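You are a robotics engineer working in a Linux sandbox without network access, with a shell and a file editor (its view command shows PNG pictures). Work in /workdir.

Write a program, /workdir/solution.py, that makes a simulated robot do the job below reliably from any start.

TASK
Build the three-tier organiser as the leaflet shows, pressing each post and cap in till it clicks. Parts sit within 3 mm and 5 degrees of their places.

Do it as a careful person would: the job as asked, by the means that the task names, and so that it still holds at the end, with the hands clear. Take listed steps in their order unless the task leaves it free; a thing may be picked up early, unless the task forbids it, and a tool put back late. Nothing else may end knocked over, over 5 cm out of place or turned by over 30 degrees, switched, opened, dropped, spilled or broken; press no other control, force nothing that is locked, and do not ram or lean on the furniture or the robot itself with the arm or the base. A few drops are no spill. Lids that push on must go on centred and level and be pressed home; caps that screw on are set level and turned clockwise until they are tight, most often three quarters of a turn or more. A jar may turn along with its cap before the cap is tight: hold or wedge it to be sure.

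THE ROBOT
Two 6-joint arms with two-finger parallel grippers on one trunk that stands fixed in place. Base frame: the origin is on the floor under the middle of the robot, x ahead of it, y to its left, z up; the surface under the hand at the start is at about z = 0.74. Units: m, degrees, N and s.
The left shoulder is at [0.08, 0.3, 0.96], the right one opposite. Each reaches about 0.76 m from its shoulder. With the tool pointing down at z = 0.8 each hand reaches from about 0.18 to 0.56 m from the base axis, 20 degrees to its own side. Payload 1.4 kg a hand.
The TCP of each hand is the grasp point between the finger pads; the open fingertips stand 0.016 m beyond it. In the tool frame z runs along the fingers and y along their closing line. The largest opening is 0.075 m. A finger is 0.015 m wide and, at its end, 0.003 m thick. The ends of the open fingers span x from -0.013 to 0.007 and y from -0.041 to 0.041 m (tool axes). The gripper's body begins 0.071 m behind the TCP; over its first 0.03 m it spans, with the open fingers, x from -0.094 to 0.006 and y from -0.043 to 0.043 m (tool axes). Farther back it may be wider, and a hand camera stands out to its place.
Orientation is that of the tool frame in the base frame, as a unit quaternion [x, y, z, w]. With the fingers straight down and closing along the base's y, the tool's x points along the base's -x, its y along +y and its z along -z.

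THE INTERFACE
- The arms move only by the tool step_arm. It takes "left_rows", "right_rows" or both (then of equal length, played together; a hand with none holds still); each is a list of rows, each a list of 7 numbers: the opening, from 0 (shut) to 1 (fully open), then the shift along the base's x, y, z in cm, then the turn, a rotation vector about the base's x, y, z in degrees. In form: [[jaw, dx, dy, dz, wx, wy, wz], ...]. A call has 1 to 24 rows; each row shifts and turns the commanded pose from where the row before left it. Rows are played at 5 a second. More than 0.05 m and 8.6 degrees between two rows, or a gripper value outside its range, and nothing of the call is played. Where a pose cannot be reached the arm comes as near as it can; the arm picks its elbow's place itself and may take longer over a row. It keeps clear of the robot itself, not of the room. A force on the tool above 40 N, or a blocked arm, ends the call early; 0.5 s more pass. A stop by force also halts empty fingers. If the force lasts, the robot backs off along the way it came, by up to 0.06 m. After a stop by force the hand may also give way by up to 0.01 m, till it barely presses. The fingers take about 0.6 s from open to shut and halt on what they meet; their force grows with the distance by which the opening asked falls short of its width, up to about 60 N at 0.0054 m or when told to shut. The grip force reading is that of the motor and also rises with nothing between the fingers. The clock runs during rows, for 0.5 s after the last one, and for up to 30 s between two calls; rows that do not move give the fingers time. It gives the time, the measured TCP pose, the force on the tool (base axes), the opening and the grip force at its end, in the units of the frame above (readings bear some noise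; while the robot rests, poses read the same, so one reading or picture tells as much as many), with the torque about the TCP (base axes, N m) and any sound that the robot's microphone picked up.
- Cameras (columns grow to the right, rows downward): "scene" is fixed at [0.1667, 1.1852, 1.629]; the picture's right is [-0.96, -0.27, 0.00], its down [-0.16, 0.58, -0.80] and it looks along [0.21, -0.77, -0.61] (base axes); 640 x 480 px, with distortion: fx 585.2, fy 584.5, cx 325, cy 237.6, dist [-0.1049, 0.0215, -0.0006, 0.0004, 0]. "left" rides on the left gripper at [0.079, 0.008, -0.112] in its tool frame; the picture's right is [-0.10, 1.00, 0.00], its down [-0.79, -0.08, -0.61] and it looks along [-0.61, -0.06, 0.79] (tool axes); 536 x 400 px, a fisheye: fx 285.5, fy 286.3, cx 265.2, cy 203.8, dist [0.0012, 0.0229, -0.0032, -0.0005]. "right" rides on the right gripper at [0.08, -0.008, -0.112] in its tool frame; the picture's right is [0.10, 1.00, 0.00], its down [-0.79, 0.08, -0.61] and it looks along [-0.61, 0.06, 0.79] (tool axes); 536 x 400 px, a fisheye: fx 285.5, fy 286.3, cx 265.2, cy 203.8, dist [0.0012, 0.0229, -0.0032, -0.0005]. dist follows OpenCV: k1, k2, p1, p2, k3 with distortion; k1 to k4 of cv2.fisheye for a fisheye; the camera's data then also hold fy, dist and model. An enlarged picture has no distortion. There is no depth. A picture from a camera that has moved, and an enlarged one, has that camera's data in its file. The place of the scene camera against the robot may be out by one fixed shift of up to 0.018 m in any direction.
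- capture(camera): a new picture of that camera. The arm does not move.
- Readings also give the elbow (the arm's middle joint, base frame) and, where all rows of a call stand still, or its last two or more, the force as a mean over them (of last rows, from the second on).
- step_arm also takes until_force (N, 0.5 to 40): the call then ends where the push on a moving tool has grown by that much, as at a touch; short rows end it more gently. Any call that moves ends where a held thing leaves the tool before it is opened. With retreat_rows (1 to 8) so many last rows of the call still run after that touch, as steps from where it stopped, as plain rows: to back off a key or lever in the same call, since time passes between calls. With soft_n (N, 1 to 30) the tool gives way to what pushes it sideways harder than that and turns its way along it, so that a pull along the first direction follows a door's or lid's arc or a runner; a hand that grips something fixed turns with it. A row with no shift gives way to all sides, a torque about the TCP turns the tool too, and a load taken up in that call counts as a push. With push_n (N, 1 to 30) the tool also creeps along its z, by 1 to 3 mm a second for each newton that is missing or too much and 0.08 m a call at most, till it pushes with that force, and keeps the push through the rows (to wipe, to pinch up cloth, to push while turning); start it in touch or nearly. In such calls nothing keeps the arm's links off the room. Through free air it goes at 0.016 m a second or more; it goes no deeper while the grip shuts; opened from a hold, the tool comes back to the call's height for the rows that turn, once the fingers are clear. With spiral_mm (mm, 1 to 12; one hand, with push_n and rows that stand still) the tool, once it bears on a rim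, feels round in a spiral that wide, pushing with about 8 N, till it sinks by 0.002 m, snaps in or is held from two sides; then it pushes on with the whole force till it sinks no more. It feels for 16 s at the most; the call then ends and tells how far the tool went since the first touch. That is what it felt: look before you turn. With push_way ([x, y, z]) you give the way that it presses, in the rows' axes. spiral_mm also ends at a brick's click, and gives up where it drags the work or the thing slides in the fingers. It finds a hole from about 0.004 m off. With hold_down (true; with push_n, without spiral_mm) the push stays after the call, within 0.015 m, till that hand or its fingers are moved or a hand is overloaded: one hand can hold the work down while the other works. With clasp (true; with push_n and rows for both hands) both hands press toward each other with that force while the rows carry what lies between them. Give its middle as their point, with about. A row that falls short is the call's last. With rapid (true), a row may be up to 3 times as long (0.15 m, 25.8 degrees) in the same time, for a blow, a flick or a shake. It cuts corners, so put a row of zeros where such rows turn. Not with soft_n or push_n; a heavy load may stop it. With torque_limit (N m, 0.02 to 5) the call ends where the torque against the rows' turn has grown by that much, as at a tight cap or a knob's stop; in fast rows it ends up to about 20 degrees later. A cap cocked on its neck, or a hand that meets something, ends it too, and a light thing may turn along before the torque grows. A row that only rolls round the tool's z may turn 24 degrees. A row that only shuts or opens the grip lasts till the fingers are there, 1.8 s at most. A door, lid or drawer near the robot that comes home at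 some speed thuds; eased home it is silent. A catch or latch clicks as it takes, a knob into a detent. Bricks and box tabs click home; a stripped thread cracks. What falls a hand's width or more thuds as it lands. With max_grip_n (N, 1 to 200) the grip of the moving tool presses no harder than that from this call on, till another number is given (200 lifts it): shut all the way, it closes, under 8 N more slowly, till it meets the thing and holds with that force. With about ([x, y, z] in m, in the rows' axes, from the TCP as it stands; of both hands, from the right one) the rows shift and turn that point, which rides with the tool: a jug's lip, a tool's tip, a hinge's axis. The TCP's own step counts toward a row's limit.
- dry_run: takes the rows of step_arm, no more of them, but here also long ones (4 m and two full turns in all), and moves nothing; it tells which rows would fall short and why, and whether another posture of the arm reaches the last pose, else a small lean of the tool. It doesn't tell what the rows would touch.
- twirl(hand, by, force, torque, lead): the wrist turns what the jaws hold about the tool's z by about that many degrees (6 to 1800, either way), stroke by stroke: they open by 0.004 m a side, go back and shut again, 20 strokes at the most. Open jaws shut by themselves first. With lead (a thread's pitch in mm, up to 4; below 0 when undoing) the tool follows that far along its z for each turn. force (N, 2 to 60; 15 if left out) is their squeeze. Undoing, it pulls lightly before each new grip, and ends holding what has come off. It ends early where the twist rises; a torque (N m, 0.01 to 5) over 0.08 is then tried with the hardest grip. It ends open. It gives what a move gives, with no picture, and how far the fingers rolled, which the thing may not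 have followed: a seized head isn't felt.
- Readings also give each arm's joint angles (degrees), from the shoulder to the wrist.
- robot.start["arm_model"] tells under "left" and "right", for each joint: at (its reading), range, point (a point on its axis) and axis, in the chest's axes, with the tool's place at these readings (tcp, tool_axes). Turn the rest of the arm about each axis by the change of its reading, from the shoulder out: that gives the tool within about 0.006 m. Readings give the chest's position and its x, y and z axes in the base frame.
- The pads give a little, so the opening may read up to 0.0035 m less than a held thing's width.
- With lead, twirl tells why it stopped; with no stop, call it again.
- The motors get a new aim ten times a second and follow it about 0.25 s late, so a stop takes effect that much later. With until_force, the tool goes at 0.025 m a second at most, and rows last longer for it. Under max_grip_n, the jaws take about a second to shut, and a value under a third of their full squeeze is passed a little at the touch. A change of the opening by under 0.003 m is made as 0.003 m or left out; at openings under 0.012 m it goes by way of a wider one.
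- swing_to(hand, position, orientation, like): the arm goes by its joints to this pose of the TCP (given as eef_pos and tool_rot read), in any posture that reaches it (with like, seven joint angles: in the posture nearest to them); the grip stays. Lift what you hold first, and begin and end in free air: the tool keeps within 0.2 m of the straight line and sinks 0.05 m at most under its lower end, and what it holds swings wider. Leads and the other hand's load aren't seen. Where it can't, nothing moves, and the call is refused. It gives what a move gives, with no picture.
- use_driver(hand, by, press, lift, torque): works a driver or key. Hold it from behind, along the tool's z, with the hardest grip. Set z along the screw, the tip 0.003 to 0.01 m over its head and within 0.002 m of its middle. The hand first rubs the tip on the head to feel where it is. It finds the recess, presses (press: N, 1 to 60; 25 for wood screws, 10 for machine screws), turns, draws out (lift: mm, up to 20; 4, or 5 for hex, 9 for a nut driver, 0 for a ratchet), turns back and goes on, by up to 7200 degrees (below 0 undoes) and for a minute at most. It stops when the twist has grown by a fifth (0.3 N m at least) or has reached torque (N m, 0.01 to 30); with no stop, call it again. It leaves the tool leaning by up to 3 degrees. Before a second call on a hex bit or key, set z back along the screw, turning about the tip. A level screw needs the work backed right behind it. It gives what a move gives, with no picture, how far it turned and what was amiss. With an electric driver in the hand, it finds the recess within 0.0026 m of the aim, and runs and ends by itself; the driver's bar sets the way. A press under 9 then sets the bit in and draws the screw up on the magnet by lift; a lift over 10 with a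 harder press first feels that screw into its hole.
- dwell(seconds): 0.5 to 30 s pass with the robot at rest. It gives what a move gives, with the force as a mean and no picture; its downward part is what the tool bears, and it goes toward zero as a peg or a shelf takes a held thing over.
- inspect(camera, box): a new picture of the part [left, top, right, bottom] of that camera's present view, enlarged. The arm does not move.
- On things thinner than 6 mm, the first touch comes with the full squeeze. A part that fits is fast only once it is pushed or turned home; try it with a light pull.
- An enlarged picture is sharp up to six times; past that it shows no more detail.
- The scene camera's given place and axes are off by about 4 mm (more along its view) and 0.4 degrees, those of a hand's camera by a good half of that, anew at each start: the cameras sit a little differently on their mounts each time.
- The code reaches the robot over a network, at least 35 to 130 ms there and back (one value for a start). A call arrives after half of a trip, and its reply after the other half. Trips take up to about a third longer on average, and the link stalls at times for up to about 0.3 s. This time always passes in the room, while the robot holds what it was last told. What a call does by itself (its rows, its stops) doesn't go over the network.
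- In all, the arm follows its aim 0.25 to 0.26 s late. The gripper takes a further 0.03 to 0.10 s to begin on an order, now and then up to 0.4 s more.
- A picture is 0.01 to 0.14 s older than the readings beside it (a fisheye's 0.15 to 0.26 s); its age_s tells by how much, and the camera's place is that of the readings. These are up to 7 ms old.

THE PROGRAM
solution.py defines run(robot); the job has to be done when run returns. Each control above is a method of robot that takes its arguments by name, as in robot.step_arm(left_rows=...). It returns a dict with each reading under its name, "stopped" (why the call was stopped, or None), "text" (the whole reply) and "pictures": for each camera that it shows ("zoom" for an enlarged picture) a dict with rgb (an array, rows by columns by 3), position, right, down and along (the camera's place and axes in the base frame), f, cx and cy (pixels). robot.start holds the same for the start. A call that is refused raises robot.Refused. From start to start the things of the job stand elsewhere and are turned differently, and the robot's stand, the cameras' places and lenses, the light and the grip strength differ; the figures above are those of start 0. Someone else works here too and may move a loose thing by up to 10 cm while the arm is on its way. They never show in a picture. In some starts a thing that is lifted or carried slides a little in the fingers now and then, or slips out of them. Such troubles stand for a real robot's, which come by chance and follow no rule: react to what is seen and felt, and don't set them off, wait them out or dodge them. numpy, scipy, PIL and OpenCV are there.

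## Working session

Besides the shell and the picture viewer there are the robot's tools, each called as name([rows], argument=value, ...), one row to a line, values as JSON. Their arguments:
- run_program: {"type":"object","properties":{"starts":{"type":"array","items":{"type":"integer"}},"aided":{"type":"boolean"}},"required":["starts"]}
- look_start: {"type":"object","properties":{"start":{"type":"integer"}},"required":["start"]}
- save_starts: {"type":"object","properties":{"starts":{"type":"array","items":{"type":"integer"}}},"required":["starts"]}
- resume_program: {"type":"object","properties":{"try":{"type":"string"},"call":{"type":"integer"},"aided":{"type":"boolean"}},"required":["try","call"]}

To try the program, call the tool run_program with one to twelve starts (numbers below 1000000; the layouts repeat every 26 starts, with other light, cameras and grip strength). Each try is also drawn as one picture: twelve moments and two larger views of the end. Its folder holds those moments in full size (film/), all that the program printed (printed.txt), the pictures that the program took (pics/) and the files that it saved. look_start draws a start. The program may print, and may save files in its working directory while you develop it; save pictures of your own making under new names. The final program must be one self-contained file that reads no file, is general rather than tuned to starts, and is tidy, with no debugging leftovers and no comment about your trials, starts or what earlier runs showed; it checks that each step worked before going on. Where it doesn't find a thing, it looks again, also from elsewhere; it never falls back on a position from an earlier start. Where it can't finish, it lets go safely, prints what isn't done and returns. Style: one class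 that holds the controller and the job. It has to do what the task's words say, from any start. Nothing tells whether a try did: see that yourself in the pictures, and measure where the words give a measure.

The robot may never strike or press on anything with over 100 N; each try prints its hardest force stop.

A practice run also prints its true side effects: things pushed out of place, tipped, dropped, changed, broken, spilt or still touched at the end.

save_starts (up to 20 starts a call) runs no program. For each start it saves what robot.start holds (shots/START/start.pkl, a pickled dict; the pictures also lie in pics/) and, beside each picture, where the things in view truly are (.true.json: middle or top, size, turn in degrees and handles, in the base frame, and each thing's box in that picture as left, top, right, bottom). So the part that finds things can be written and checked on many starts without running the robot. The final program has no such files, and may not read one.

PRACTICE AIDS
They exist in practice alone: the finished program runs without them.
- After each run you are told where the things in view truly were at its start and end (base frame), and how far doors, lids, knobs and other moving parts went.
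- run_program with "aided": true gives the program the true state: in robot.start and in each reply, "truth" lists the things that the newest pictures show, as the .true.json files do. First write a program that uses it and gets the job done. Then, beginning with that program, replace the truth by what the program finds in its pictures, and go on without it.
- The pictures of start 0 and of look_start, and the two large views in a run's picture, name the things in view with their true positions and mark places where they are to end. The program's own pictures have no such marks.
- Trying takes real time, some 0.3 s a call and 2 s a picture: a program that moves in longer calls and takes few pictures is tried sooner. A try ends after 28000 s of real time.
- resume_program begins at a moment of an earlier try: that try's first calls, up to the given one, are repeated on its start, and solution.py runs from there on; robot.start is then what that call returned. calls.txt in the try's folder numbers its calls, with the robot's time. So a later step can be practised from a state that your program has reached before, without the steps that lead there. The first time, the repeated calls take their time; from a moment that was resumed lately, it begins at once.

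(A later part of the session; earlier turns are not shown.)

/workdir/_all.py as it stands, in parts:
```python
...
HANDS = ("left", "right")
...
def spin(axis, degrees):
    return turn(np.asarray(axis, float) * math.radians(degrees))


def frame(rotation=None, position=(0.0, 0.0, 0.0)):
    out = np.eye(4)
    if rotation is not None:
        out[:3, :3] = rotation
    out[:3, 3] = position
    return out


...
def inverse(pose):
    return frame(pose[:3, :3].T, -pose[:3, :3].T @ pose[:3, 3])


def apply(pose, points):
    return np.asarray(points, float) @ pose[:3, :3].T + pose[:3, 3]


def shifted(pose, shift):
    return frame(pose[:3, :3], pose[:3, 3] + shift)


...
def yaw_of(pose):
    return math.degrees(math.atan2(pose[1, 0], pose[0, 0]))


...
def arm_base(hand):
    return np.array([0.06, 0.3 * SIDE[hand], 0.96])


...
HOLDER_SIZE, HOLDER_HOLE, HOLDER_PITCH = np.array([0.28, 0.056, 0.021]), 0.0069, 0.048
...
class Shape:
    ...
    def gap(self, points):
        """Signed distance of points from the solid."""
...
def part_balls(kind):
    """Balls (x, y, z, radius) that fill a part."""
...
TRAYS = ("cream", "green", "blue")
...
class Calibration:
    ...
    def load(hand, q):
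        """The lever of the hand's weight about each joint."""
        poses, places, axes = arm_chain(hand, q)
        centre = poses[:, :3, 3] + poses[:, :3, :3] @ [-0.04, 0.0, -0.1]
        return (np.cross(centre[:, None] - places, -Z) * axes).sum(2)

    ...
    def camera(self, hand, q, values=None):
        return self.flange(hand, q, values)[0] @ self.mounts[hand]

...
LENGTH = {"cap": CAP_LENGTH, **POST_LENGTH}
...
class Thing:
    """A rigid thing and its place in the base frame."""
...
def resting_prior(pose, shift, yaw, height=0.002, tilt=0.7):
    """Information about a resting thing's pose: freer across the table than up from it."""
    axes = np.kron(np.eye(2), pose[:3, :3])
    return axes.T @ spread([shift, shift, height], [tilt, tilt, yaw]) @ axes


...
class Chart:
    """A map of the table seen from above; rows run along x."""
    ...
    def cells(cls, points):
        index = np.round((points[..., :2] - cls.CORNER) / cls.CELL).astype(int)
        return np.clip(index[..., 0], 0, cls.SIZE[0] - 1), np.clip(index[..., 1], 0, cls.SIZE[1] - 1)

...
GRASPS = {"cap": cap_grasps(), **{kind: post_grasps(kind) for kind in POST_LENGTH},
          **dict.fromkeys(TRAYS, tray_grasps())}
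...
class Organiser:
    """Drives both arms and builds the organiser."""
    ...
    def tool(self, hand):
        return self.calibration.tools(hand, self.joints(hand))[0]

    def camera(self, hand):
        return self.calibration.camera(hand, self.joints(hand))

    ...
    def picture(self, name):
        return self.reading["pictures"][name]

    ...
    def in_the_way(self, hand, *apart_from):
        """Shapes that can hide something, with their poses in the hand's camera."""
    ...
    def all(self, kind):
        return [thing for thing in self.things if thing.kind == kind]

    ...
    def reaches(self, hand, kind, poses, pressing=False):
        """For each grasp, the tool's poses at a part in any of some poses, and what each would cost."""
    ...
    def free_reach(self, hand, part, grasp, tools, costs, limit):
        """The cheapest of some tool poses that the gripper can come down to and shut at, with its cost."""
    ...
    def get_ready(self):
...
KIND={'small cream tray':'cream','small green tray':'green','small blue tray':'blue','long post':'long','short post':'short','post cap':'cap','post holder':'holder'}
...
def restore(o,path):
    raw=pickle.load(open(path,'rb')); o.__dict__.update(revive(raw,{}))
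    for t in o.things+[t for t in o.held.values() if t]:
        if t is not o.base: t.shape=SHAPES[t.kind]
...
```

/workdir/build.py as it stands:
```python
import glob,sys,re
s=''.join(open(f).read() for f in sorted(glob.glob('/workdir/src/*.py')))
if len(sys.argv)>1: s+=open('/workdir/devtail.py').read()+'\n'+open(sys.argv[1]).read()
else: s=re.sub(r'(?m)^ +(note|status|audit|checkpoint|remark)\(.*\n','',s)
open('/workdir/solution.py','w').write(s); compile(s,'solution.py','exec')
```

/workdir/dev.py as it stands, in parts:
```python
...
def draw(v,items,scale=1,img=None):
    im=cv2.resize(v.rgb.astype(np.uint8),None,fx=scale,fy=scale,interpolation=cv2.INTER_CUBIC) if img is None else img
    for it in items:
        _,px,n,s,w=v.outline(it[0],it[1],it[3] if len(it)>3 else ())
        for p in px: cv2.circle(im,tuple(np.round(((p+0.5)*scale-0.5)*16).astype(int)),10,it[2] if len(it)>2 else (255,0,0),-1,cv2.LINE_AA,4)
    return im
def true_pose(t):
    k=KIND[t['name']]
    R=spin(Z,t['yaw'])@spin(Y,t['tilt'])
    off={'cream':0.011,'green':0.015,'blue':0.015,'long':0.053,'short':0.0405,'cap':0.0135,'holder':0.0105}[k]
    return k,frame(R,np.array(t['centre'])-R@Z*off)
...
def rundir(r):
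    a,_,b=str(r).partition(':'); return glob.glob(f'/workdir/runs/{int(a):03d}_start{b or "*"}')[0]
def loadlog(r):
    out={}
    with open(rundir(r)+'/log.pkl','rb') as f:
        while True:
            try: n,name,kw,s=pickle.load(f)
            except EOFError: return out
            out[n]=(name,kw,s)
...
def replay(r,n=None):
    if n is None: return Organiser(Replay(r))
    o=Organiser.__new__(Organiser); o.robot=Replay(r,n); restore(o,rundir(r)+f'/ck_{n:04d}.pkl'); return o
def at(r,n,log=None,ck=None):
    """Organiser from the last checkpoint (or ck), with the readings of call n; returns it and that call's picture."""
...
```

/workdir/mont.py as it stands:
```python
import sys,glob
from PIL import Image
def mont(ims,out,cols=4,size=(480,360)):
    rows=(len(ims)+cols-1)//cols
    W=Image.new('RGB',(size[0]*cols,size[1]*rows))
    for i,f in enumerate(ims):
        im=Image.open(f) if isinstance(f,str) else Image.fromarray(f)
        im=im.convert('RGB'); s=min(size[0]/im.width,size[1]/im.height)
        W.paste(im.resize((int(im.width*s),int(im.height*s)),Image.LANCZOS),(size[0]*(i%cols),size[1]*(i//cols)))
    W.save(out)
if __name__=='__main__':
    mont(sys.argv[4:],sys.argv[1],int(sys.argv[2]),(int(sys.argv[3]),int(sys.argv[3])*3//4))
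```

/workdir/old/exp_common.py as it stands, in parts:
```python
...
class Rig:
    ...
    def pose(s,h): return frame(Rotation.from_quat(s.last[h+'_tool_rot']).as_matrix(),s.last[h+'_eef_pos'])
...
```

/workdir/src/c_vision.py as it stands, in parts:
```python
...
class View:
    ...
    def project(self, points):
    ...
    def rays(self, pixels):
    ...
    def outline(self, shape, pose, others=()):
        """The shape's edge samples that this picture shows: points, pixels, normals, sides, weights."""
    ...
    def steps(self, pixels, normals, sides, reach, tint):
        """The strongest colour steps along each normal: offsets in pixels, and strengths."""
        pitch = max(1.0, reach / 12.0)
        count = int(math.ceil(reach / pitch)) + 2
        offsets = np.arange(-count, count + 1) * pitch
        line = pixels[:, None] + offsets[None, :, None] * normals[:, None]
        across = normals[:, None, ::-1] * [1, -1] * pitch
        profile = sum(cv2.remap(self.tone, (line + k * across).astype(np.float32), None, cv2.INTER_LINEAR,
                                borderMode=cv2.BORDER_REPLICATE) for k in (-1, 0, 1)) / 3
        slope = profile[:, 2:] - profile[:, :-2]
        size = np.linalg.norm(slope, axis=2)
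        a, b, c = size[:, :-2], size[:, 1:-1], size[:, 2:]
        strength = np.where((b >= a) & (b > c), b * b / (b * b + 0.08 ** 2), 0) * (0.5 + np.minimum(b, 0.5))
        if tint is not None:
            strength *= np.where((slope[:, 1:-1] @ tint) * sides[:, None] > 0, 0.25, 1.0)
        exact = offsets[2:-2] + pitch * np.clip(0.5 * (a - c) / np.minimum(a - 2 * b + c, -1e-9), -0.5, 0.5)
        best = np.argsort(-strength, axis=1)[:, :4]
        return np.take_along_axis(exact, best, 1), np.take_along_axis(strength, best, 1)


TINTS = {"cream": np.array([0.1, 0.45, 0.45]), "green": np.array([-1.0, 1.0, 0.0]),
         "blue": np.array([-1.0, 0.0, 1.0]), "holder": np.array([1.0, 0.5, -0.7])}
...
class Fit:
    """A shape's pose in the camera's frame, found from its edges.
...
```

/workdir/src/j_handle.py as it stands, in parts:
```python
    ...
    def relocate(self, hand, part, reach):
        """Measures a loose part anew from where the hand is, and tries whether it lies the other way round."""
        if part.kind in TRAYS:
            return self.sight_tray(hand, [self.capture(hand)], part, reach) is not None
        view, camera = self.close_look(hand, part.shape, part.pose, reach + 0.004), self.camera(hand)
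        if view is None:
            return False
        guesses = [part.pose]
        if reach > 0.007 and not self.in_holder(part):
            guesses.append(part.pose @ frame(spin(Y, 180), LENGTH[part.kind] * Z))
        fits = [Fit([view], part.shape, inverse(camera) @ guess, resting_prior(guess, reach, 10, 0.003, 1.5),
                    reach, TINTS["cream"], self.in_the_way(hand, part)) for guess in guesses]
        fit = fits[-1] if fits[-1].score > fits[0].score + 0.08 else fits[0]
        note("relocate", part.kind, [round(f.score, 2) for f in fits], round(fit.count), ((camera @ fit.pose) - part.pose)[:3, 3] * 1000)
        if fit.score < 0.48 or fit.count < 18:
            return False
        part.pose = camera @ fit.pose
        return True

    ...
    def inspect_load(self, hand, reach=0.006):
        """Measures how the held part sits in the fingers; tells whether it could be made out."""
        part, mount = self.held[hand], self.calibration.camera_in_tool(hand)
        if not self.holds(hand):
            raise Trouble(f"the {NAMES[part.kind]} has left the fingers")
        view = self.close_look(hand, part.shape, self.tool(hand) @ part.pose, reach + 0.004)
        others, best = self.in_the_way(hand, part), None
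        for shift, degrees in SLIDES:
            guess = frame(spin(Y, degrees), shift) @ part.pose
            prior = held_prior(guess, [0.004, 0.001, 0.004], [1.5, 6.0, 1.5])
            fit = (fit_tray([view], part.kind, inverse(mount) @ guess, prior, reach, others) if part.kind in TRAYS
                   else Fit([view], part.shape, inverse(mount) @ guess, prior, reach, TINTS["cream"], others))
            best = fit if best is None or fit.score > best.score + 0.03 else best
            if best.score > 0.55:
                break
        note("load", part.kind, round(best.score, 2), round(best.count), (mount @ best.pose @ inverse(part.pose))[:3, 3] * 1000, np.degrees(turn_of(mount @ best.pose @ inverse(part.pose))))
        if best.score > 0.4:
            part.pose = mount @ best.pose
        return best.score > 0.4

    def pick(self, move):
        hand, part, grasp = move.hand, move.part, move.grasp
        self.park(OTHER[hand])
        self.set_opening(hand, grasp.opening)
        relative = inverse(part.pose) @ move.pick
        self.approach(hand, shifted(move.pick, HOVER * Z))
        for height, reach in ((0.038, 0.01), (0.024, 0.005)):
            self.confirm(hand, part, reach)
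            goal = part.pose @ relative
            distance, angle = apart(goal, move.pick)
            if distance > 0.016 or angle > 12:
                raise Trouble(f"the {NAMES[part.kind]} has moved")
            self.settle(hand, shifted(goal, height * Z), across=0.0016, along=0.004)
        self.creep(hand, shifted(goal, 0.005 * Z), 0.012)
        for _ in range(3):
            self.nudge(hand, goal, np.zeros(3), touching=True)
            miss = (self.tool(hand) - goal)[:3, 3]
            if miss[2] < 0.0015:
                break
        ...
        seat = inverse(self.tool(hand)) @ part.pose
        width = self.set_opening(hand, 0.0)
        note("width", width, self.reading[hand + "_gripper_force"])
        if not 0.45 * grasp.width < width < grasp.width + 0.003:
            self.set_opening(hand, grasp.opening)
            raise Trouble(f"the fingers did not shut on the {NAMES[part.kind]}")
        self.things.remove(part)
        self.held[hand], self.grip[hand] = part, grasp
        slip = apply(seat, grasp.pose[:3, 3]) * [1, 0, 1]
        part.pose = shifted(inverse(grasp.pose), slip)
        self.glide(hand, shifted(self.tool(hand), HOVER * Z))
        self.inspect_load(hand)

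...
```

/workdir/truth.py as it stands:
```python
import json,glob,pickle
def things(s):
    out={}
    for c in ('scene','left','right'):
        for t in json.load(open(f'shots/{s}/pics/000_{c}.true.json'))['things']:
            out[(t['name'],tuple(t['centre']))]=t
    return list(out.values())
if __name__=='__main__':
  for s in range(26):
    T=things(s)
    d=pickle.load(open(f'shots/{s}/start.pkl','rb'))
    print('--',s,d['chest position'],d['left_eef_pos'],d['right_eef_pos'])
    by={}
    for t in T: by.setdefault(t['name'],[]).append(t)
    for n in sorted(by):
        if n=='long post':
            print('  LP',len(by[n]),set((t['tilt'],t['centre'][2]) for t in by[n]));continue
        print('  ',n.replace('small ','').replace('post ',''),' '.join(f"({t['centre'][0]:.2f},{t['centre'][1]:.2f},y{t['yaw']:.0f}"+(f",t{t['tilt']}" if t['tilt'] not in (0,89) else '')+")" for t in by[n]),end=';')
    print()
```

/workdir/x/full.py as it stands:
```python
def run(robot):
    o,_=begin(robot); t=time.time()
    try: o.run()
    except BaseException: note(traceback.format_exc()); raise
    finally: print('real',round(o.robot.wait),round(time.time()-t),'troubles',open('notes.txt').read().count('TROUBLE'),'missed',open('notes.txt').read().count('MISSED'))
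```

View /workdir/pics/a.png

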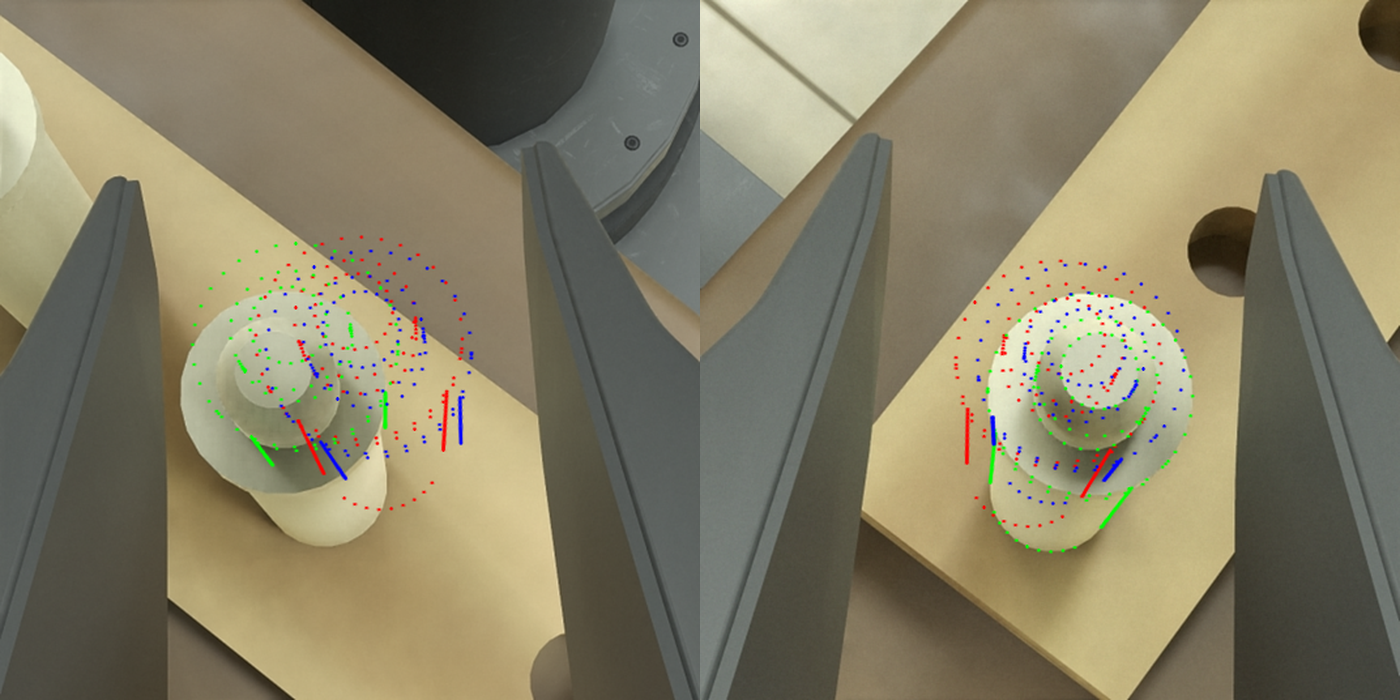

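```bash
cd /workdir && cat runs/021_start*/printed.txt | tail -8; python3 - <<'E'
s=open('src/c_vision.py').read()
s=s.replace('''TINTS = {"cream"''','''    def spots(self, shape, pose, reach, tint, others, count):
        """Poses, shifted across the line of sight, at which a shape's edges lie best on those of the picture."""
        points, pixels, normals, sides, weights = self.outline(shape, pose, others)
        if len(points) < 6:
            return []
        middle = points.mean(0)
        scale = self.focal[0] / np.linalg.norm(middle)
        pitch = max(1.0, 0.0007 * scale)
        steps = pitch * np.arange(-int(reach * scale / pitch) - 1, int(reach * scale / pitch) + 2)
        shifts = np.stack(np.meshgrid(steps, steps), -1).reshape(-1, 2)
        places = np.float32(pixels + shifts[:, None])
        down, right = (cv2.remap(slope * 2 * pitch, places, None, cv2.INTER_LINEAR) for slope in
                       np.gradient(cv2.GaussianBlur(self.tone, (0, 0), 0.8 * pitch), axis=(0, 1)))
        across = right * normals[:, :1] + down * normals[:, 1:]
        along = down * normals[:, :1] - right * normals[:, 1:]
        power = (across ** 2).sum(2)
        strength = power / (power + 6 * (along ** 2).sum(2) + 0.04 ** 2)
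        score = (strength * np.where((across @ tint) * sides > 0, 0.5, 1.0)) @ weights
        found, pixel = [], self.project(middle)
        for _ in range(count):
            shift = shifts[score.argmax()]
            score[np.linalg.norm(shifts - shift, axis=1) < 0.003 * scale] = -1.0
            found.append(shifted(pose, self.rays(pixel + shift)[0] * np.linalg.norm(middle) - middle))
        return found


TINTS = {"cream"''').replace("np.take_along_axis(strength, best, 1)\n\n\n    def spots","np.take_along_axis(strength, best, 1)\n\n    def spots")
s+='''

def fit_part(view, shape, expected, prior, reach, others, tries=2):
    """Fits a post or cap, beginning where it is expected and where its outline matches the picture best."""
    starts = [expected] + view.spots(shape, expected, reach, TINTS["cream"], others, tries)
    return max((Fit([view], shape, start, prior, 0.004, TINTS["cream"], others, expected) for start in starts),
               key=lambda fit: fit.score)
'''
open('src/c_vision.py','w').write(s)
E
cat > t14.py <<'E'
from dev import *
ims=[]
log=loadlog('21:1')
for n,hand,kind in ((193,'left','long'),(267,'right','long'),(369,'right','short'),(373,'right','short'),(495,'left','short')):
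    o,v=at('21:1',n,log)
    cam=o.camera(hand); tool=o.tool(hand)
    part=min(o.all(kind),key=lambda t:np.linalg.norm(t.middle-tool[:3,3]))
    others=o.in_the_way(hand,part)
    im=draw(v,[(part.shape,inverse(cam)@part.pose,(255,0,0),others)])
    for flip in (0,1)[:1+(kind=='short')]:
        g=part.pose@frame(spin(Y,180),LENGTH[kind]*Z) if flip else part.pose
        t=time.time()
        f=fit_part(v,part.shape,inverse(cam)@g,resting_prior(g,0.01,10,0.003,1.5),0.014,others)
        print(n,flip,round(f.score,2),round(f.count),((cam@f.pose)-g)[:3,3]*1000,round(time.time()-t,2))
        im=draw(v,[(part.shape,f.pose,(0,0,255) if flip else (0,255,0),others)],img=im)
    ims.append(im)
mont(ims,'pics/a.png',3,(500,500))
E
python3 t14.py
```

```text
The organiser is built; all posts and caps clicked.
real 839 892 troubles 2 missed 0
The organiser is built; all posts and caps clicked.
real 1128 1252 troubles 7 missed 1
193 0 0.67 93 [ 9.85 -2.75 -1.06] 0.12
267 0 0.66 91 [ 5.26 -0.7  -0.61] 0.1
369 0 0.7 100 [-2.86  6.11  1.31] 0.09
369 1 0.55 80 [-1.74  6.19  1.52] 0.11
373 0 0.68 90 [-2.61  4.88  1.98] 0.08
373 1 0.53 75 [-1.79  3.9   2.55] 0.09
495 0 0.55 92 [ 2.67 -3.48 -3.05] 0.08
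495 1 0.81 132 [ 4.18 -5.41 -4.66] 0.11
```

```bash
cd /workdir && python3 - <<'E'
s=open('src/j_handle.py').read()
s=s.replace('''        fits = [Fit([view], part.shape, inverse(camera) @ guess, resting_prior(guess, reach, 10, 0.003, 1.5),
                    reach, TINTS["cream"], self.in_the_way(hand, part)) for guess in guesses]
''','''        fits = [fit_part(view, part.shape, inverse(camera) @ guess, resting_prior(guess, reach, 10, 0.003, 1.5),
                         reach, self.in_the_way(hand, part)) for guess in guesses]
''')
s=s.replace('''                   else Fit([view], part.shape, inverse(mount) @ guess, prior, reach, TINTS["cream"], others))''','''                   else fit_part(view, part.shape, inverse(mount) @ guess, prior, reach, others))''')
s=s.replace("slip = apply(seat, grasp.pose[:3, 3]) * [1, 0, 1]","slip = apply(seat, relative[:3, 3]) * [1, 0, 1]")
s=s.replace("((0.038, 0.01), (0.024, 0.005))","((0.038, 0.014), (0.024, 0.005))")
s=s.replace("distance > 0.016 or angle > 12","distance > 0.02 or angle > 12")
open('src/j_handle.py','w').write(s)
E
python3 build.py x/full.py; python3 truth.py 2>/dev/null | head -5
```

```text
-- 0 [0.0001, 0.0, 0.9599] [0.2573, 0.3019, 0.9648] [0.3057, -0.3808, 0.962]
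  LP 4 {(0, 0.8)}
   cap (0.26,0.31,y23) (0.36,0.52,y9) (0.44,-0.09,y114) (0.25,-0.35,y129);   holder (0.35,0.32,y-95);   short post (0.30,0.06,y-153) (0.27,-0.25,y-72) (0.59,-0.14,y130) (0.60,-0.21,y-145);   blue tray (0.47,-0.40,y102);   cream tray (0.50,0.05,y158);   green tray (0.54,0.42,y152);
-- 1 [0.0, 0.0001, 0.9601] [0.2872, 0.1733, 1.0205] [0.2868, -0.4262, 1.0052]
  LP 4 {(0, 0.8)}
```

run_program(starts=[5,20], aided=true)

```text
start 5: the program ran to its end; ended at 649 s after 459 calls; force stops 0; side effects: none; picture: runs/022_start5/film.png
truly, at the start (base frame, m): small cream tray middle [0.478, 0.035, 0.759], turned -51.0 degrees; small green tray middle [0.611, 0.283, 0.755], turned -109.0 degrees; small blue tray middle [0.733, -0.195, 0.755], turned 101.0 degrees; long post middle [0.387, 0.355, 0.8], turned -97.0 degrees; long post middle [0.38, 0.307, 0.8], turned -97.0 degrees; long post middle [0.374, 0.26, 0.8], turned -97.0 degrees; long post middle [0.368, 0.212, 0.8], turned -97.0 degrees; short post middle [0.323, -0.039, 0.75], turned -111.0 degrees; short post middle [0.427, -0.371, 0.75], turned -22.0 degrees; short post middle [0.582, -0.197, 0.75], turned -68.0 degrees; short post middle [0.324, -0.464, 0.75], turned 164.0 degrees; post cap middle [0.432, 0.527, 0.753], turned 30.0 degrees; post cap middle [0.463, 0.414, 0.753], turned -83.0 degrees; post cap middle [0.475, -0.149, 0.753], turned -14.0 degrees; post cap middle [0.38, -0.127, 0.753], turned -49.0 degrees; post holder middle [0.38, -0.32, 0.75], turned -90.0 degrees
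truly, at the end (base frame, m): small cream tray middle [0.393, 0.034, 0.759], turned -90.0 degrees; small green tray middle [0.393, 0.034, 0.873], turned -90.0 degrees; small blue tray middle [0.733, -0.195, 0.755], turned 101.0 degrees; long post middle [0.448, 0.122, 0.817], turned -116.0 degrees; long post middle [0.339, -0.054, 0.817], turned -133.0 degrees; long post middle [0.449, -0.054, 0.817], turned -106.0 degrees; long post middle [0.338, 0.122, 0.817], turned -116.0 degrees; short post middle [0.337, 0.121, 0.915], turned 28.0 degrees; short post middle [0.447, 0.122, 0.915], turned -57.0 degrees; short post middle [0.338, -0.055, 0.915], turned -63.0 degrees; short post middle [0.448, -0.054, 0.915], turned -98.0 degrees; post cap middle [0.432, 0.527, 0.753], turned 30.0 degrees; post cap middle [0.463, 0.414, 0.753], turned -83.0 degrees; post cap middle [0.475, -0.149, 0.753], turned -14.0 degrees; post cap middle [0.38, -0.127, 0.753], turned -49.0 degrees; post holder middle [0.384, 0.331, 0.75], turned -97.0 degrees
Stopped, since there is no way to take a blue tray. Not fitted: 1 x blue tray, 4 x cap.
real 535 591 troubles 16 missed 0

start 20: the program ran to its end; ended at 605 s after 416 calls; force stops 0; side effects: none; picture: runs/022_start20/film.png
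truly, at the start (base frame, m): small cream tray middle [0.654, 0.057, 0.759], turned 19.0 degrees; small green tray middle [0.631, 0.337, 0.755], turned -16.0 degrees; small blue tray middle [0.743, -0.253, 0.755], turned 2.0 degrees; long post middle [0.464, 0.281, 0.8], turned -90.0 degrees; long post middle [0.464, 0.233, 0.8], turned -90.0 degrees; long post middle [0.464, 0.185, 0.8], turned -90.0 degrees; long post middle [0.463, 0.137, 0.8], turned -90.0 degrees; short post middle [0.391, -0.248, 0.749], turned -109.0 degrees; short post middle [0.626, -0.108, 0.75], turned -65.0 degrees; short post middle [0.432, -0.325, 0.75], turned 93.0 degrees; short post middle [0.388, -0.405, 0.75], turned -135.0 degrees; post cap middle [0.484, 0.475, 0.753], turned 39.0 degrees; post cap middle [0.396, 0.283, 0.753], turned -178.0 degrees; post cap middle [0.402, -0.31, 0.753], turned 107.0 degrees; post cap middle [0.562, -0.492, 0.753], turned -57.0 degrees; post holder middle [0.464, 0.257, 0.75], turned -90.0 degrees
truly, at the end (base frame, m): small cream tray middle [0.453, 0.004, 0.759], turned 90.0 degrees; small green tray middle [0.453, 0.004, 0.873], turned -90.0 degrees; small blue tray middle [0.743, -0.253, 0.755], turned 2.0 degrees; long post middle [0.398, 0.092, 0.817], turned 54.0 degrees; long post middle [0.508, -0.084, 0.817], turned -42.0 degrees; long post middle [0.508, 0.092, 0.817], turned -85.0 degrees; long post middle [0.398, -0.084, 0.817], turned 34.0 degrees; short post middle [0.398, -0.085, 0.915], turned 121.0 degrees; short post middle [0.626, -0.108, 0.75], turned -65.0 degrees; short post middle [0.432, -0.325, 0.75], turned 93.0 degrees; short post middle [0.508, -0.084, 0.915], turned -138.0 degrees; post cap middle [0.484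, 0.475, 0.753], turned 39.0 degrees; post cap middle [0.396, 0.283, 0.753], turned -178.0 degrees; post cap middle [0.402, -0.31, 0.753], turned 107.0 degrees; post cap middle [0.562, -0.492, 0.753], turned -57.0 degrees; post holder middle [0.48, -0.27, 0.75], turned -90.0 degrees
Stopped, since there is no way to take a short post. Not fitted: 2 x short post, 1 x blue tray, 4 x cap.
real 464 713 troubles 16 missed 0
```

```bash
cd /workdir && for r in 5 20; do grep -E "^(move|TROUBLE|MISSED|REMARK|search|gone|site)" runs/022_start$r/notes.txt | cut -c1-130 | uniq -c; echo; done
```

```text
      1 site [0.39 0.03] 90.0 1
      1 move shift short left cost 2.4 beta 60 pick [ 45.  40. 104.  24.  63. -66.] place [ -10.   51.   81.   55.   62. -107.]
      1 move shift cream left cost 0.2 beta -12 pick [ 38.  54.  71.  44.  86. -15.] place [ 44.  37. 103.  32.  80. -48.]
      1 move BUILD long left cost 0.9 beta 48 pick [ 40.  49.  96.  67. 128. -50.] place [ 56.  47.  93.  70. 129. -53.]
      1 move BUILD long left cost 1.0 beta 48 pick [-33.  51.  90.  70.  51.  44.] place [ 4. 54. 78. 64. 43. 67.]
      1 move BUILD long left cost 1.1 beta 48 pick [-25.  51.  91.  70.  51.  43.] place [31. 60. 67. 69. 42. 67.]
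      1 move BUILD long left cost 1.2 beta 48 pick [-19.  47. 100.  61.  48.  50.] place [25. 58. 69. 45. 41. 98.]
      1 move BUILD green left cost 0.4 beta -0 pick [   4.   61.   62.   58.   89. -107.] place [ 47.  35.  80.  66.  88. -45.]
      1 move BUILD short left cost 2.2 beta 54 pick [ -12.   53.   81.   57.   56. -110.] place [  3.  28. 106.  66.  37.  63.]
      1 move BUILD short right cost 3.0 beta 54 pick [ 20.  70.  46.  60. 124.  83.] place [ 16.  31. 101.  63.  38.  68.]
      1 move BUILD short right cost 3.7 beta -60 pick [-51.  46. 106.  45.  68.  48.] place [ 31.   8. 130. -20.  86.  -4.]
      1 TROUBLE the organiser is not where it was
      1 search ['cream'] left [38.01 12.81 98.85 42.18 94.04 95.76]
      1 move BUILD short right cost 2.4 beta -60 pick [-19.  70.  55.  69.  66.  54.] place [ 32.   7. 132. -20.  86.  -4.]
      1 move BUILD short right cost 4.8 beta 48 pick [  4.  48.  94.  53. 128. 112.] place [ 32.  54.  56.  53.  44. 109.]
     15 TROUBLE there is no way to take a blue tray

      1 gone cap [ 0.56 -0.49  0.75]
      1 search ['cap'] right [  8.41  23.81  73.07  69.71 117.87 -62.94]
      1 site [0.45 0.  ] 90.0 0
      1 move shift cream left cost 2.0 beta -24 pick [ 24.  68.  44.  51.  73. -44.] place [ 49.  60.  60.  44. 108.  47.]
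      1 move BUILD long left cost 1.1 beta 48 pick [-19.  56.  80.  66.  46.  63.] place [ 54.  52.  82.  66. 135. -64.]
      1 move BUILD long left cost 1.2 beta 48 pick [-11.  56.  78.  68.  47.  62.] place [ 43.  55.  74.  50. 138. -92.]
      1 TROUBLE the organiser is not where it was
      1 search ['cream'] left [ 43.15  37.23  53.84  65.69  99.88 -79.69]
      1 move BUILD long left cost 1.3 beta 48 pick [-5. 54. 83. 60. 44. 70.] place [ 7. 59. 67. 58. 43. 87.]
      1 move BUILD long left cost 1.3 beta 48 pick [ 2. 58. 74. 66. 45. 67.] place [ 66.  54.  75.  44. 137. -99.]
      1 move BUILD long left cost 2.8 beta 48 pick [  9.  50.  92.  -1.  76. -17.] place [ 25.  66.  54.  43.  45. 114.]
      1 move BUILD green left cost 0.7 beta -24 pick [  1.  63.  57.  37.  84. -14.] place [ 38.  34.  82.  50.  71. -49.]
      1 move BUILD short right cost 3.2 beta -60 pick [-23.  65.  67.  75.  83.  13.] place [ 25.  14. 122. -17.  89.  -2.]
      1 move shift short right cost 4.1 beta 54 pick [ 18.  20. 146. -17. 111.  32.] place [-9. 49. 89.  6. 95.  5.]
      1 move BUILD short right cost 1.3 beta 48 pick [-9. 48. 97. -7. 95.  5.] place [ 56.  35.  88.  66. 136. -75.]
     15 TROUBLE there is no way to take a short post
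```

View /workdir/runs/022_start20/film.png

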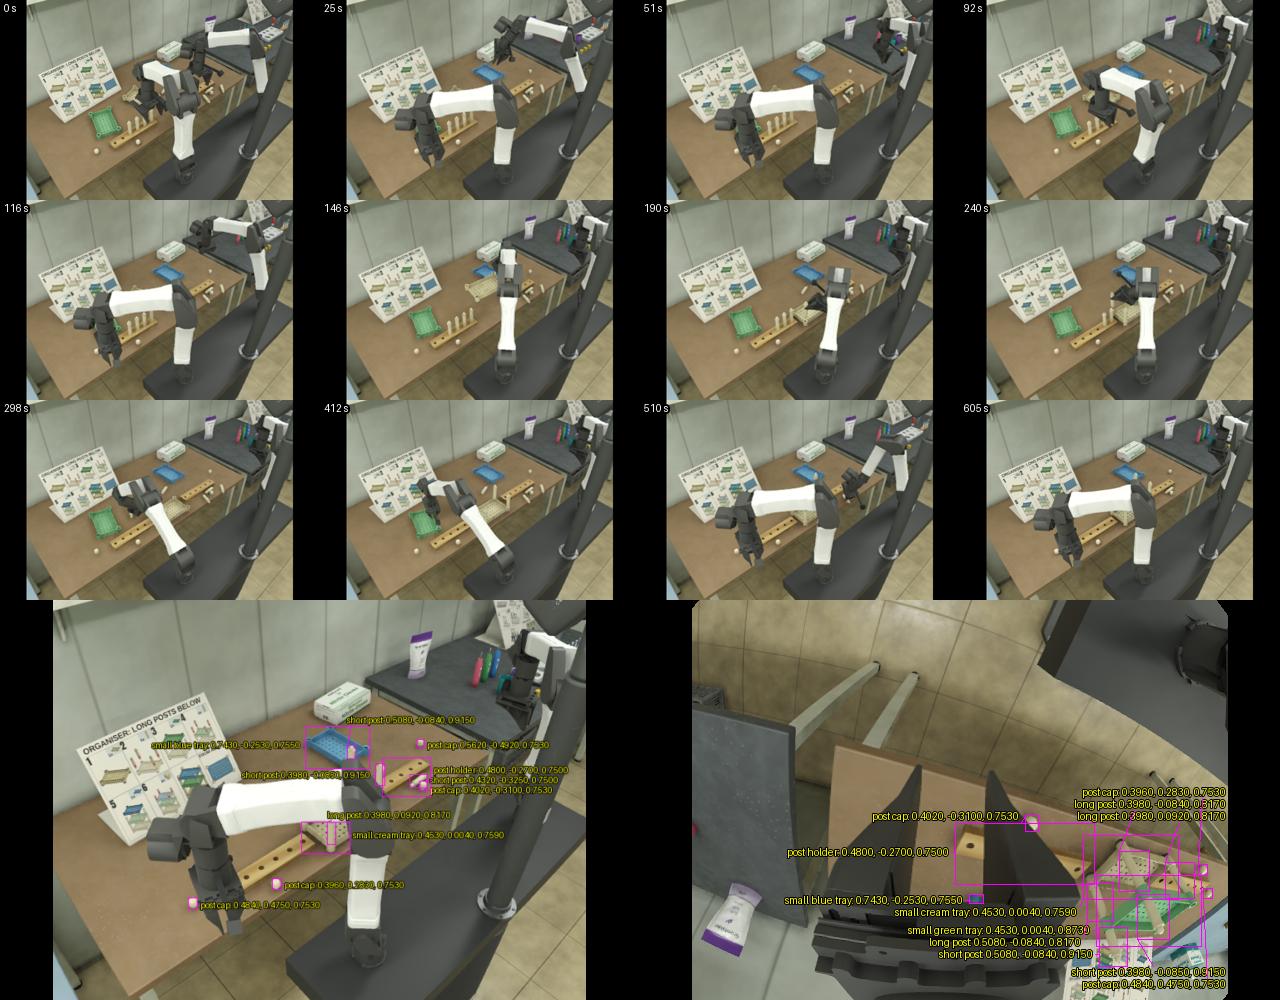

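```bash
cd /workdir && cat > top.py <<'E'
from dev import *
def topview(o,path='pics/a.png',extra=(),ret=False,S=1000):
    W,H=int(1.5*S),int(0.85*S)
    def px(p): return (int(W/2-p[1]*S),int((0.95-p[0])*S))
    im=np.full((H,W,3),235,np.uint8)
    yy,xx=np.mgrid[:H,:W]; P=np.stack([0.95-yy/S,(W/2-xx)/S],-1)
    c=o.clutter[Chart.cells(P)]; im[c<0]=(150,150,150)
    hull=cv2.convexHull(np.float32(o.ground))[:,0]; cv2.polylines(im,[np.array([px(p) for p in hull])],True,(200,170,120),1)
    col={'cream':(200,180,90),'green':(40,170,70),'blue':(50,110,220),'long':(160,60,20),'short':(220,60,160),'cap':(220,20,20),'holder':(180,130,40)}
    for t in list(o.things)+list(extra):
        if t.kind=='holder':
            h=HOLDER_SIZE/2; cv2.polylines(im,[np.array([px(apply(t.pose,h*[i,j,0])) for i,j in((1,1),(1,-1),(-1,-1),(-1,1))])],True,col[t.kind],2); continue
        b=part_balls(t.kind)
        for p,r in zip(apply(t.pose,b[:,:3]),b[:,3]): cv2.circle(im,px(p),int(r*S),col[t.kind],-1 if t.attitude!='inverted' else 2)
        if t.kind in LENGTH and t.attitude=='lying': cv2.circle(im,px(apply(t.pose,LENGTH[t.kind]*Z)),3,(0,0,0),-1)
    for h in HANDS: cv2.circle(im,px(arm_base(h)+0.05*X),8,(0,0,0),-1)
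    if ret: return im
    cv2.imwrite(path,im[:,:,::-1])
def ck(r,n=-1):
    o=Organiser.__new__(Organiser); f=sorted(glob.glob(rundir(r)+'/ck_*.pkl'))
    restore(o,f[n] if n<=0 else rundir(r)+f'/ck_{n:04d}.pkl'); o.robot=None; return o
if __name__=='__main__':
    ims=[topview(ck(r),ret=True) for r in sys.argv[1:]]
    mont(ims,'pics/a.png',1 if len(ims)<3 else 2,(900,510))
E
python3 top.py 22:5 22:20; cat > t15.py <<'E'
from top import *
for r,kind in (('22:5','blue'),('22:20','short')):
    o=ck(r)
    for part in o.all(kind):
        print(r,kind,part.middle.round(3),round(yaw_of(part.pose)))
        for hand in HANDS:
            tools,costs=o.reaches(hand,kind,[part.pose])
            ok=[(i,round(costs[i].min(),1),round(o.free_reach(hand,part,g,tools[i],costs[i],np.inf)[1],1)) for i,g in enumerate(GRASPS[kind]) if np.isfinite(costs[i].min())]
            print(' ',hand,len(ok),'reachable; free:',[x for x in ok if np.isfinite(x[2])][:10])
E
python3 t15.py
```

```text
22:5 blue [ 0.72 -0.2   0.76] 101
  left 0 reachable; free: []
  right 0 reachable; free: []
22:20 short [ 0.43 -0.32  0.74] -86
  left 0 reachable; free: []
  right 27 reachable; free: []
22:20 short [ 0.62 -0.11  0.75] 115
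  left 3 reachable; free: []
  right 4 reachable; free: []
```

View /workdir/pics/a.png

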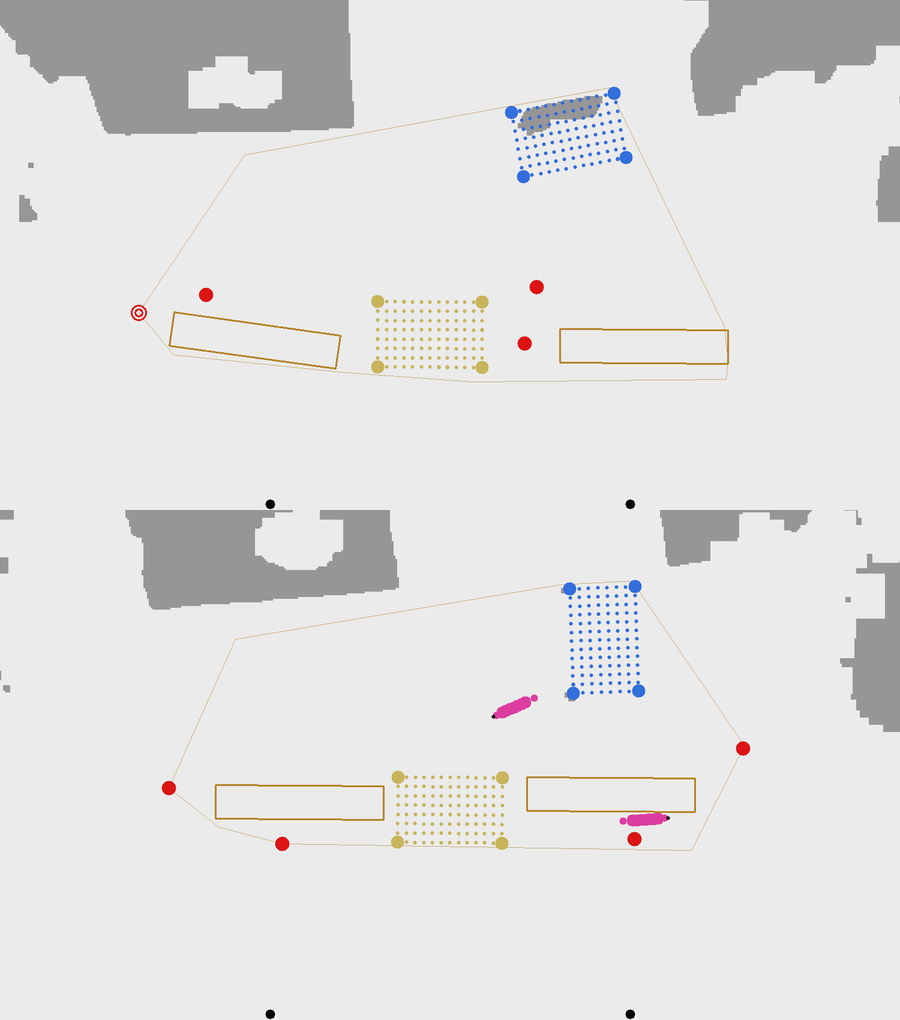

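```bash
cd /workdir && cat truth.py; cat t8.py | head -60; ls shots/0 shots/0/pics; python3 -c "
import json;j=json.load(open('shots/20/pics/000_scene.true.json'));print(j.keys());print([t['name'] for t in j['things']])"
```

```text
import json,glob,pickle
def things(s):
    out={}
    for c in ('scene','left','right'):
        for t in json.load(open(f'shots/{s}/pics/000_{c}.true.json'))['things']:
            out[(t['name'],tuple(t['centre']))]=t
    return list(out.values())
if __name__=='__main__':
  for s in range(26):
    T=things(s)
    d=pickle.load(open(f'shots/{s}/start.pkl','rb'))
    print('--',s,d['chest position'],d['left_eef_pos'],d['right_eef_pos'])
    by={}
    for t in T: by.setdefault(t['name'],[]).append(t)
    for n in sorted(by):
        if n=='long post':
            print('  LP',len(by[n]),set((t['tilt'],t['centre'][2]) for t in by[n]));continue
        print('  ',n.replace('small ','').replace('post ',''),' '.join(f"({t['centre'][0]:.2f},{t['centre'][1]:.2f},y{t['yaw']:.0f}"+(f",t{t['tilt']}" if t['tilt'] not in (0,89) else '')+")" for t in by[n]),end=';')
    print()
from dev import *
r=int(sys.argv[1]); log=loadlog(r); ims=[]
end=int(sorted(glob.glob(rundir(r)+'/ck_*.pkl'))[0][-8:-4])
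for n,(name,kw,_) in log.items():
    if name=='capture' and n<=end and kw['camera'] in sys.argv[2:]:
        o,v=at(r,n,log); h=kw['camera']; into=inverse(o.camera(h))
        im=draw(v,[(t.shape,into@t.pose) for t in o.things]); cv2.putText(im,f'{n}',(5,30),0,0.8,(255,255,0),2); ims.append(im)
print([(t.kind,t.middle[:2].round(2).tolist()) for t in o.things])
mont(ims,'pics/a.png',3,(536,400))
shots/0:
pics
start.pkl

shots/0/pics:
000_left.json
000_left.png
000_left.true.json
000_right.json
000_right.png
000_right.true.json
000_scene.json
000_scene.png
000_scene.true.json
dict_keys(['time_s', 'things'])
['small cream tray', 'small green tray', 'small blue tray', 'long post', 'long post', 'long post', 'long post', 'short post', 'short post', 'short post', 'short post', 'post cap', 'post cap', 'post cap', 'post cap', 'post holder']
```

```bash
cd /workdir && cat > t16.py <<'E'
from top import *
from truth import things
from collections import Counter
ims=[]
for s in range(26):
    T=[t for t in things(s) if t['name'] in KIND]; c=Counter(KIND[t['name']] for t in T)
    full={'cream':1,'green':1,'blue':1,'long':4,'short':4,'cap':4,'holder':2}
    W=[Thing(*true_pose(t)) for t in T]
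    far=[]; tight=[]
    for w in W:
        if w.kind in('short','cap'):
            d=min(np.linalg.norm((w.middle-arm_base(h)-0.02*X)[:2]) for h in HANDS)
            if d>0.55: far.append(f'{w.kind}{d:.2f}')
            b=part_balls(w.kind)
            g=min((o.shape.gap(apply(inverse(o.pose)@w.pose,b[:,:3]))-b[:,3]).min() for o in W if o is not w)
            if g<0.014: tight.append(f'{w.kind}{g*1000:.0f}')
    print(s,{k:full[k]-c[k] for k in full if c[k]!=full[k]},'far',*far,'| tight',*tight,'| trays',*[f'{min(np.linalg.norm((w.middle-arm_base(h)-0.02*X)[:2]) for h in HANDS):.2f}' for w in W if w.kind in TRAYS])
E
python3 t16.py
```

```text
0 {'holder': 1} far | tight short14 short13 | trays 0.49 0.47 0.40
1 {'holder': 1} far | tight short10 | trays 0.54 0.45 0.48
2 {'holder': 1} far short0.67 cap0.62 | tight | trays 0.51 0.50 0.49
3 {'holder': 1} far | tight | trays 0.63 0.55 0.60
4 {'holder': 1} far short0.58 cap0.58 | tight | trays 0.42 0.53 0.50
5 {'holder': 1} far | tight short-16 short3 | trays 0.48 0.53 0.66
6 {'holder': 1} far | tight | trays 0.67 0.49 0.52
7 {'holder': 1} far | tight cap14 | trays 0.47 0.46 0.55
8 {'holder': 1} far | tight short5 short5 | trays 0.52 0.41 0.49
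9 {'holder': 1} far | tight | trays 0.55 0.52 0.60
10 {'holder': 1} far short0.56 | tight short11 short-17 | trays 0.57 0.45 0.67
11 {'holder': 1} far | tight | trays 0.53 0.44 0.45
12 {'holder': 1} far | tight short8 | trays 0.60 0.47 0.49
13 {'holder': 1} far cap0.61 | tight | trays 0.50 0.46 0.50
14 {'holder': 1} far short0.66 | tight | trays 0.60 0.61 0.60
15 {'holder': 1} far | tight | trays 0.58 0.48 0.56
16 {'holder': 1} far short0.61 | tight | trays 0.47 0.52 0.54
17 {'holder': 1} far | tight | trays 0.55 0.48 0.52
18 {'holder': 1} far cap0.57 | tight cap6 | trays 0.59 0.49 0.49
19 {'holder': 1} far short0.60 | tight | trays 0.47 0.48 0.62
20 {'holder': 1} far short0.58 | tight short7 cap8 | trays 0.62 0.55 0.66
21 {'holder': 1} far | tight | trays 0.67 0.61 0.61
22 {'holder': 1} far cap0.57 | tight short5 short11 | trays 0.43 0.51 0.54
23 {'holder': 1} far | tight | trays 0.39 0.46 0.51
24 {'holder': 1} far cap0.60 | tight cap3 | trays 0.53 0.56 0.70
25 {'holder': 1} far | tight short12 cap-2 | trays 0.56 0.53 0.56
```

```bash
cd /workdir && cat > t17.py <<'E'
from dev import *
from truth import things
def errs(o,s):
    out=[]
    for t in things(s%26):
        k=KIND.get(t['name'])
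        if not k: continue
        c=np.array(t['centre']); m=min(o.all(k),key=lambda x:np.linalg.norm(x.middle[:2]-c[:2]),default=None)
        if m is None: continue
        mid=apply(m.pose,Z*{'cream':0.011,'holder':0.0105}.get(k,LENGTH.get(k,0.03)/2))
        out.append(f'{k[:2]}({",".join(f"{v:.0f}" for v in (mid-c)*1000)})')
    return ' '.join(out)
if __name__=='__main__':
  for r in sys.argv[1:]:
    o=replay(r); seen={}
    add=o.add
    try: o.get_ready()
    except Ended as e: print('ended',e)
    print(r,errs(o,int(r.split(':')[1])))
E
python3 t17.py 22:20 22:5 21:0 21:1
```

```text
22:20 cr(-7,-6,0) gr(-4,-7,0) bl(-10,-2,0) lo(-6,1,-2) lo(-10,-4,-0) lo(-10,-4,-0) lo(-10,-4,0) sh(-4,2,-3) sh(-4,-1,-3) sh(2,2,-5) sh(-6,2,-1) ca(2,-7,1) ca(-3,-4,3) ca(-0,2,-1) ca(-9,3,0) ho(-1,-7,-1)
22:5 cr(-7,-1,1) gr(-5,-7,0) bl(-9,-3,0) lo(-2,-6,-1) lo(-1,-5,-2) lo(-1,-5,-4) lo(-10,-1,-3) sh(-9,2,-2) sh(2,5,-4) sh(-2,7,-3) sh(-7,4,-3) ca(-3,-8,0) ca(-4,-7,0) ca(-4,4,-0) ca(-2,2,-1) ho(-7,-3,-3)
21:0 cr(-1,1,0) gr(0,-3,0) bl(1,5,0) lo(-2,-3,1) lo(2,-2,-2) lo(2,-2,-2) lo(0,-2,1) sh(2,-1,-1) sh(3,-4,-1) sh(-0,-1,-4) sh(1,-1,-5) ca(3,-1,-0) ca(3,-3,1) ca(8,0,-1) ca(1,3,2) ho(2,-1,-3)
21:1 cr(-6,3,-1) gr(-7,2,0) bl(-5,5,-1) lo(-3,1,-3) lo(-10,4,-0) lo(-3,1,-3) lo(-8,4,-1) sh(2,4,-2) sh(-1,8,-1) sh(-5,7,1) sh(-4,5,1) ca(-9,5,2) ca(-4,2,2) ca(-3,9,1) ca(1,2,0) ho(-2,1,-1)
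```

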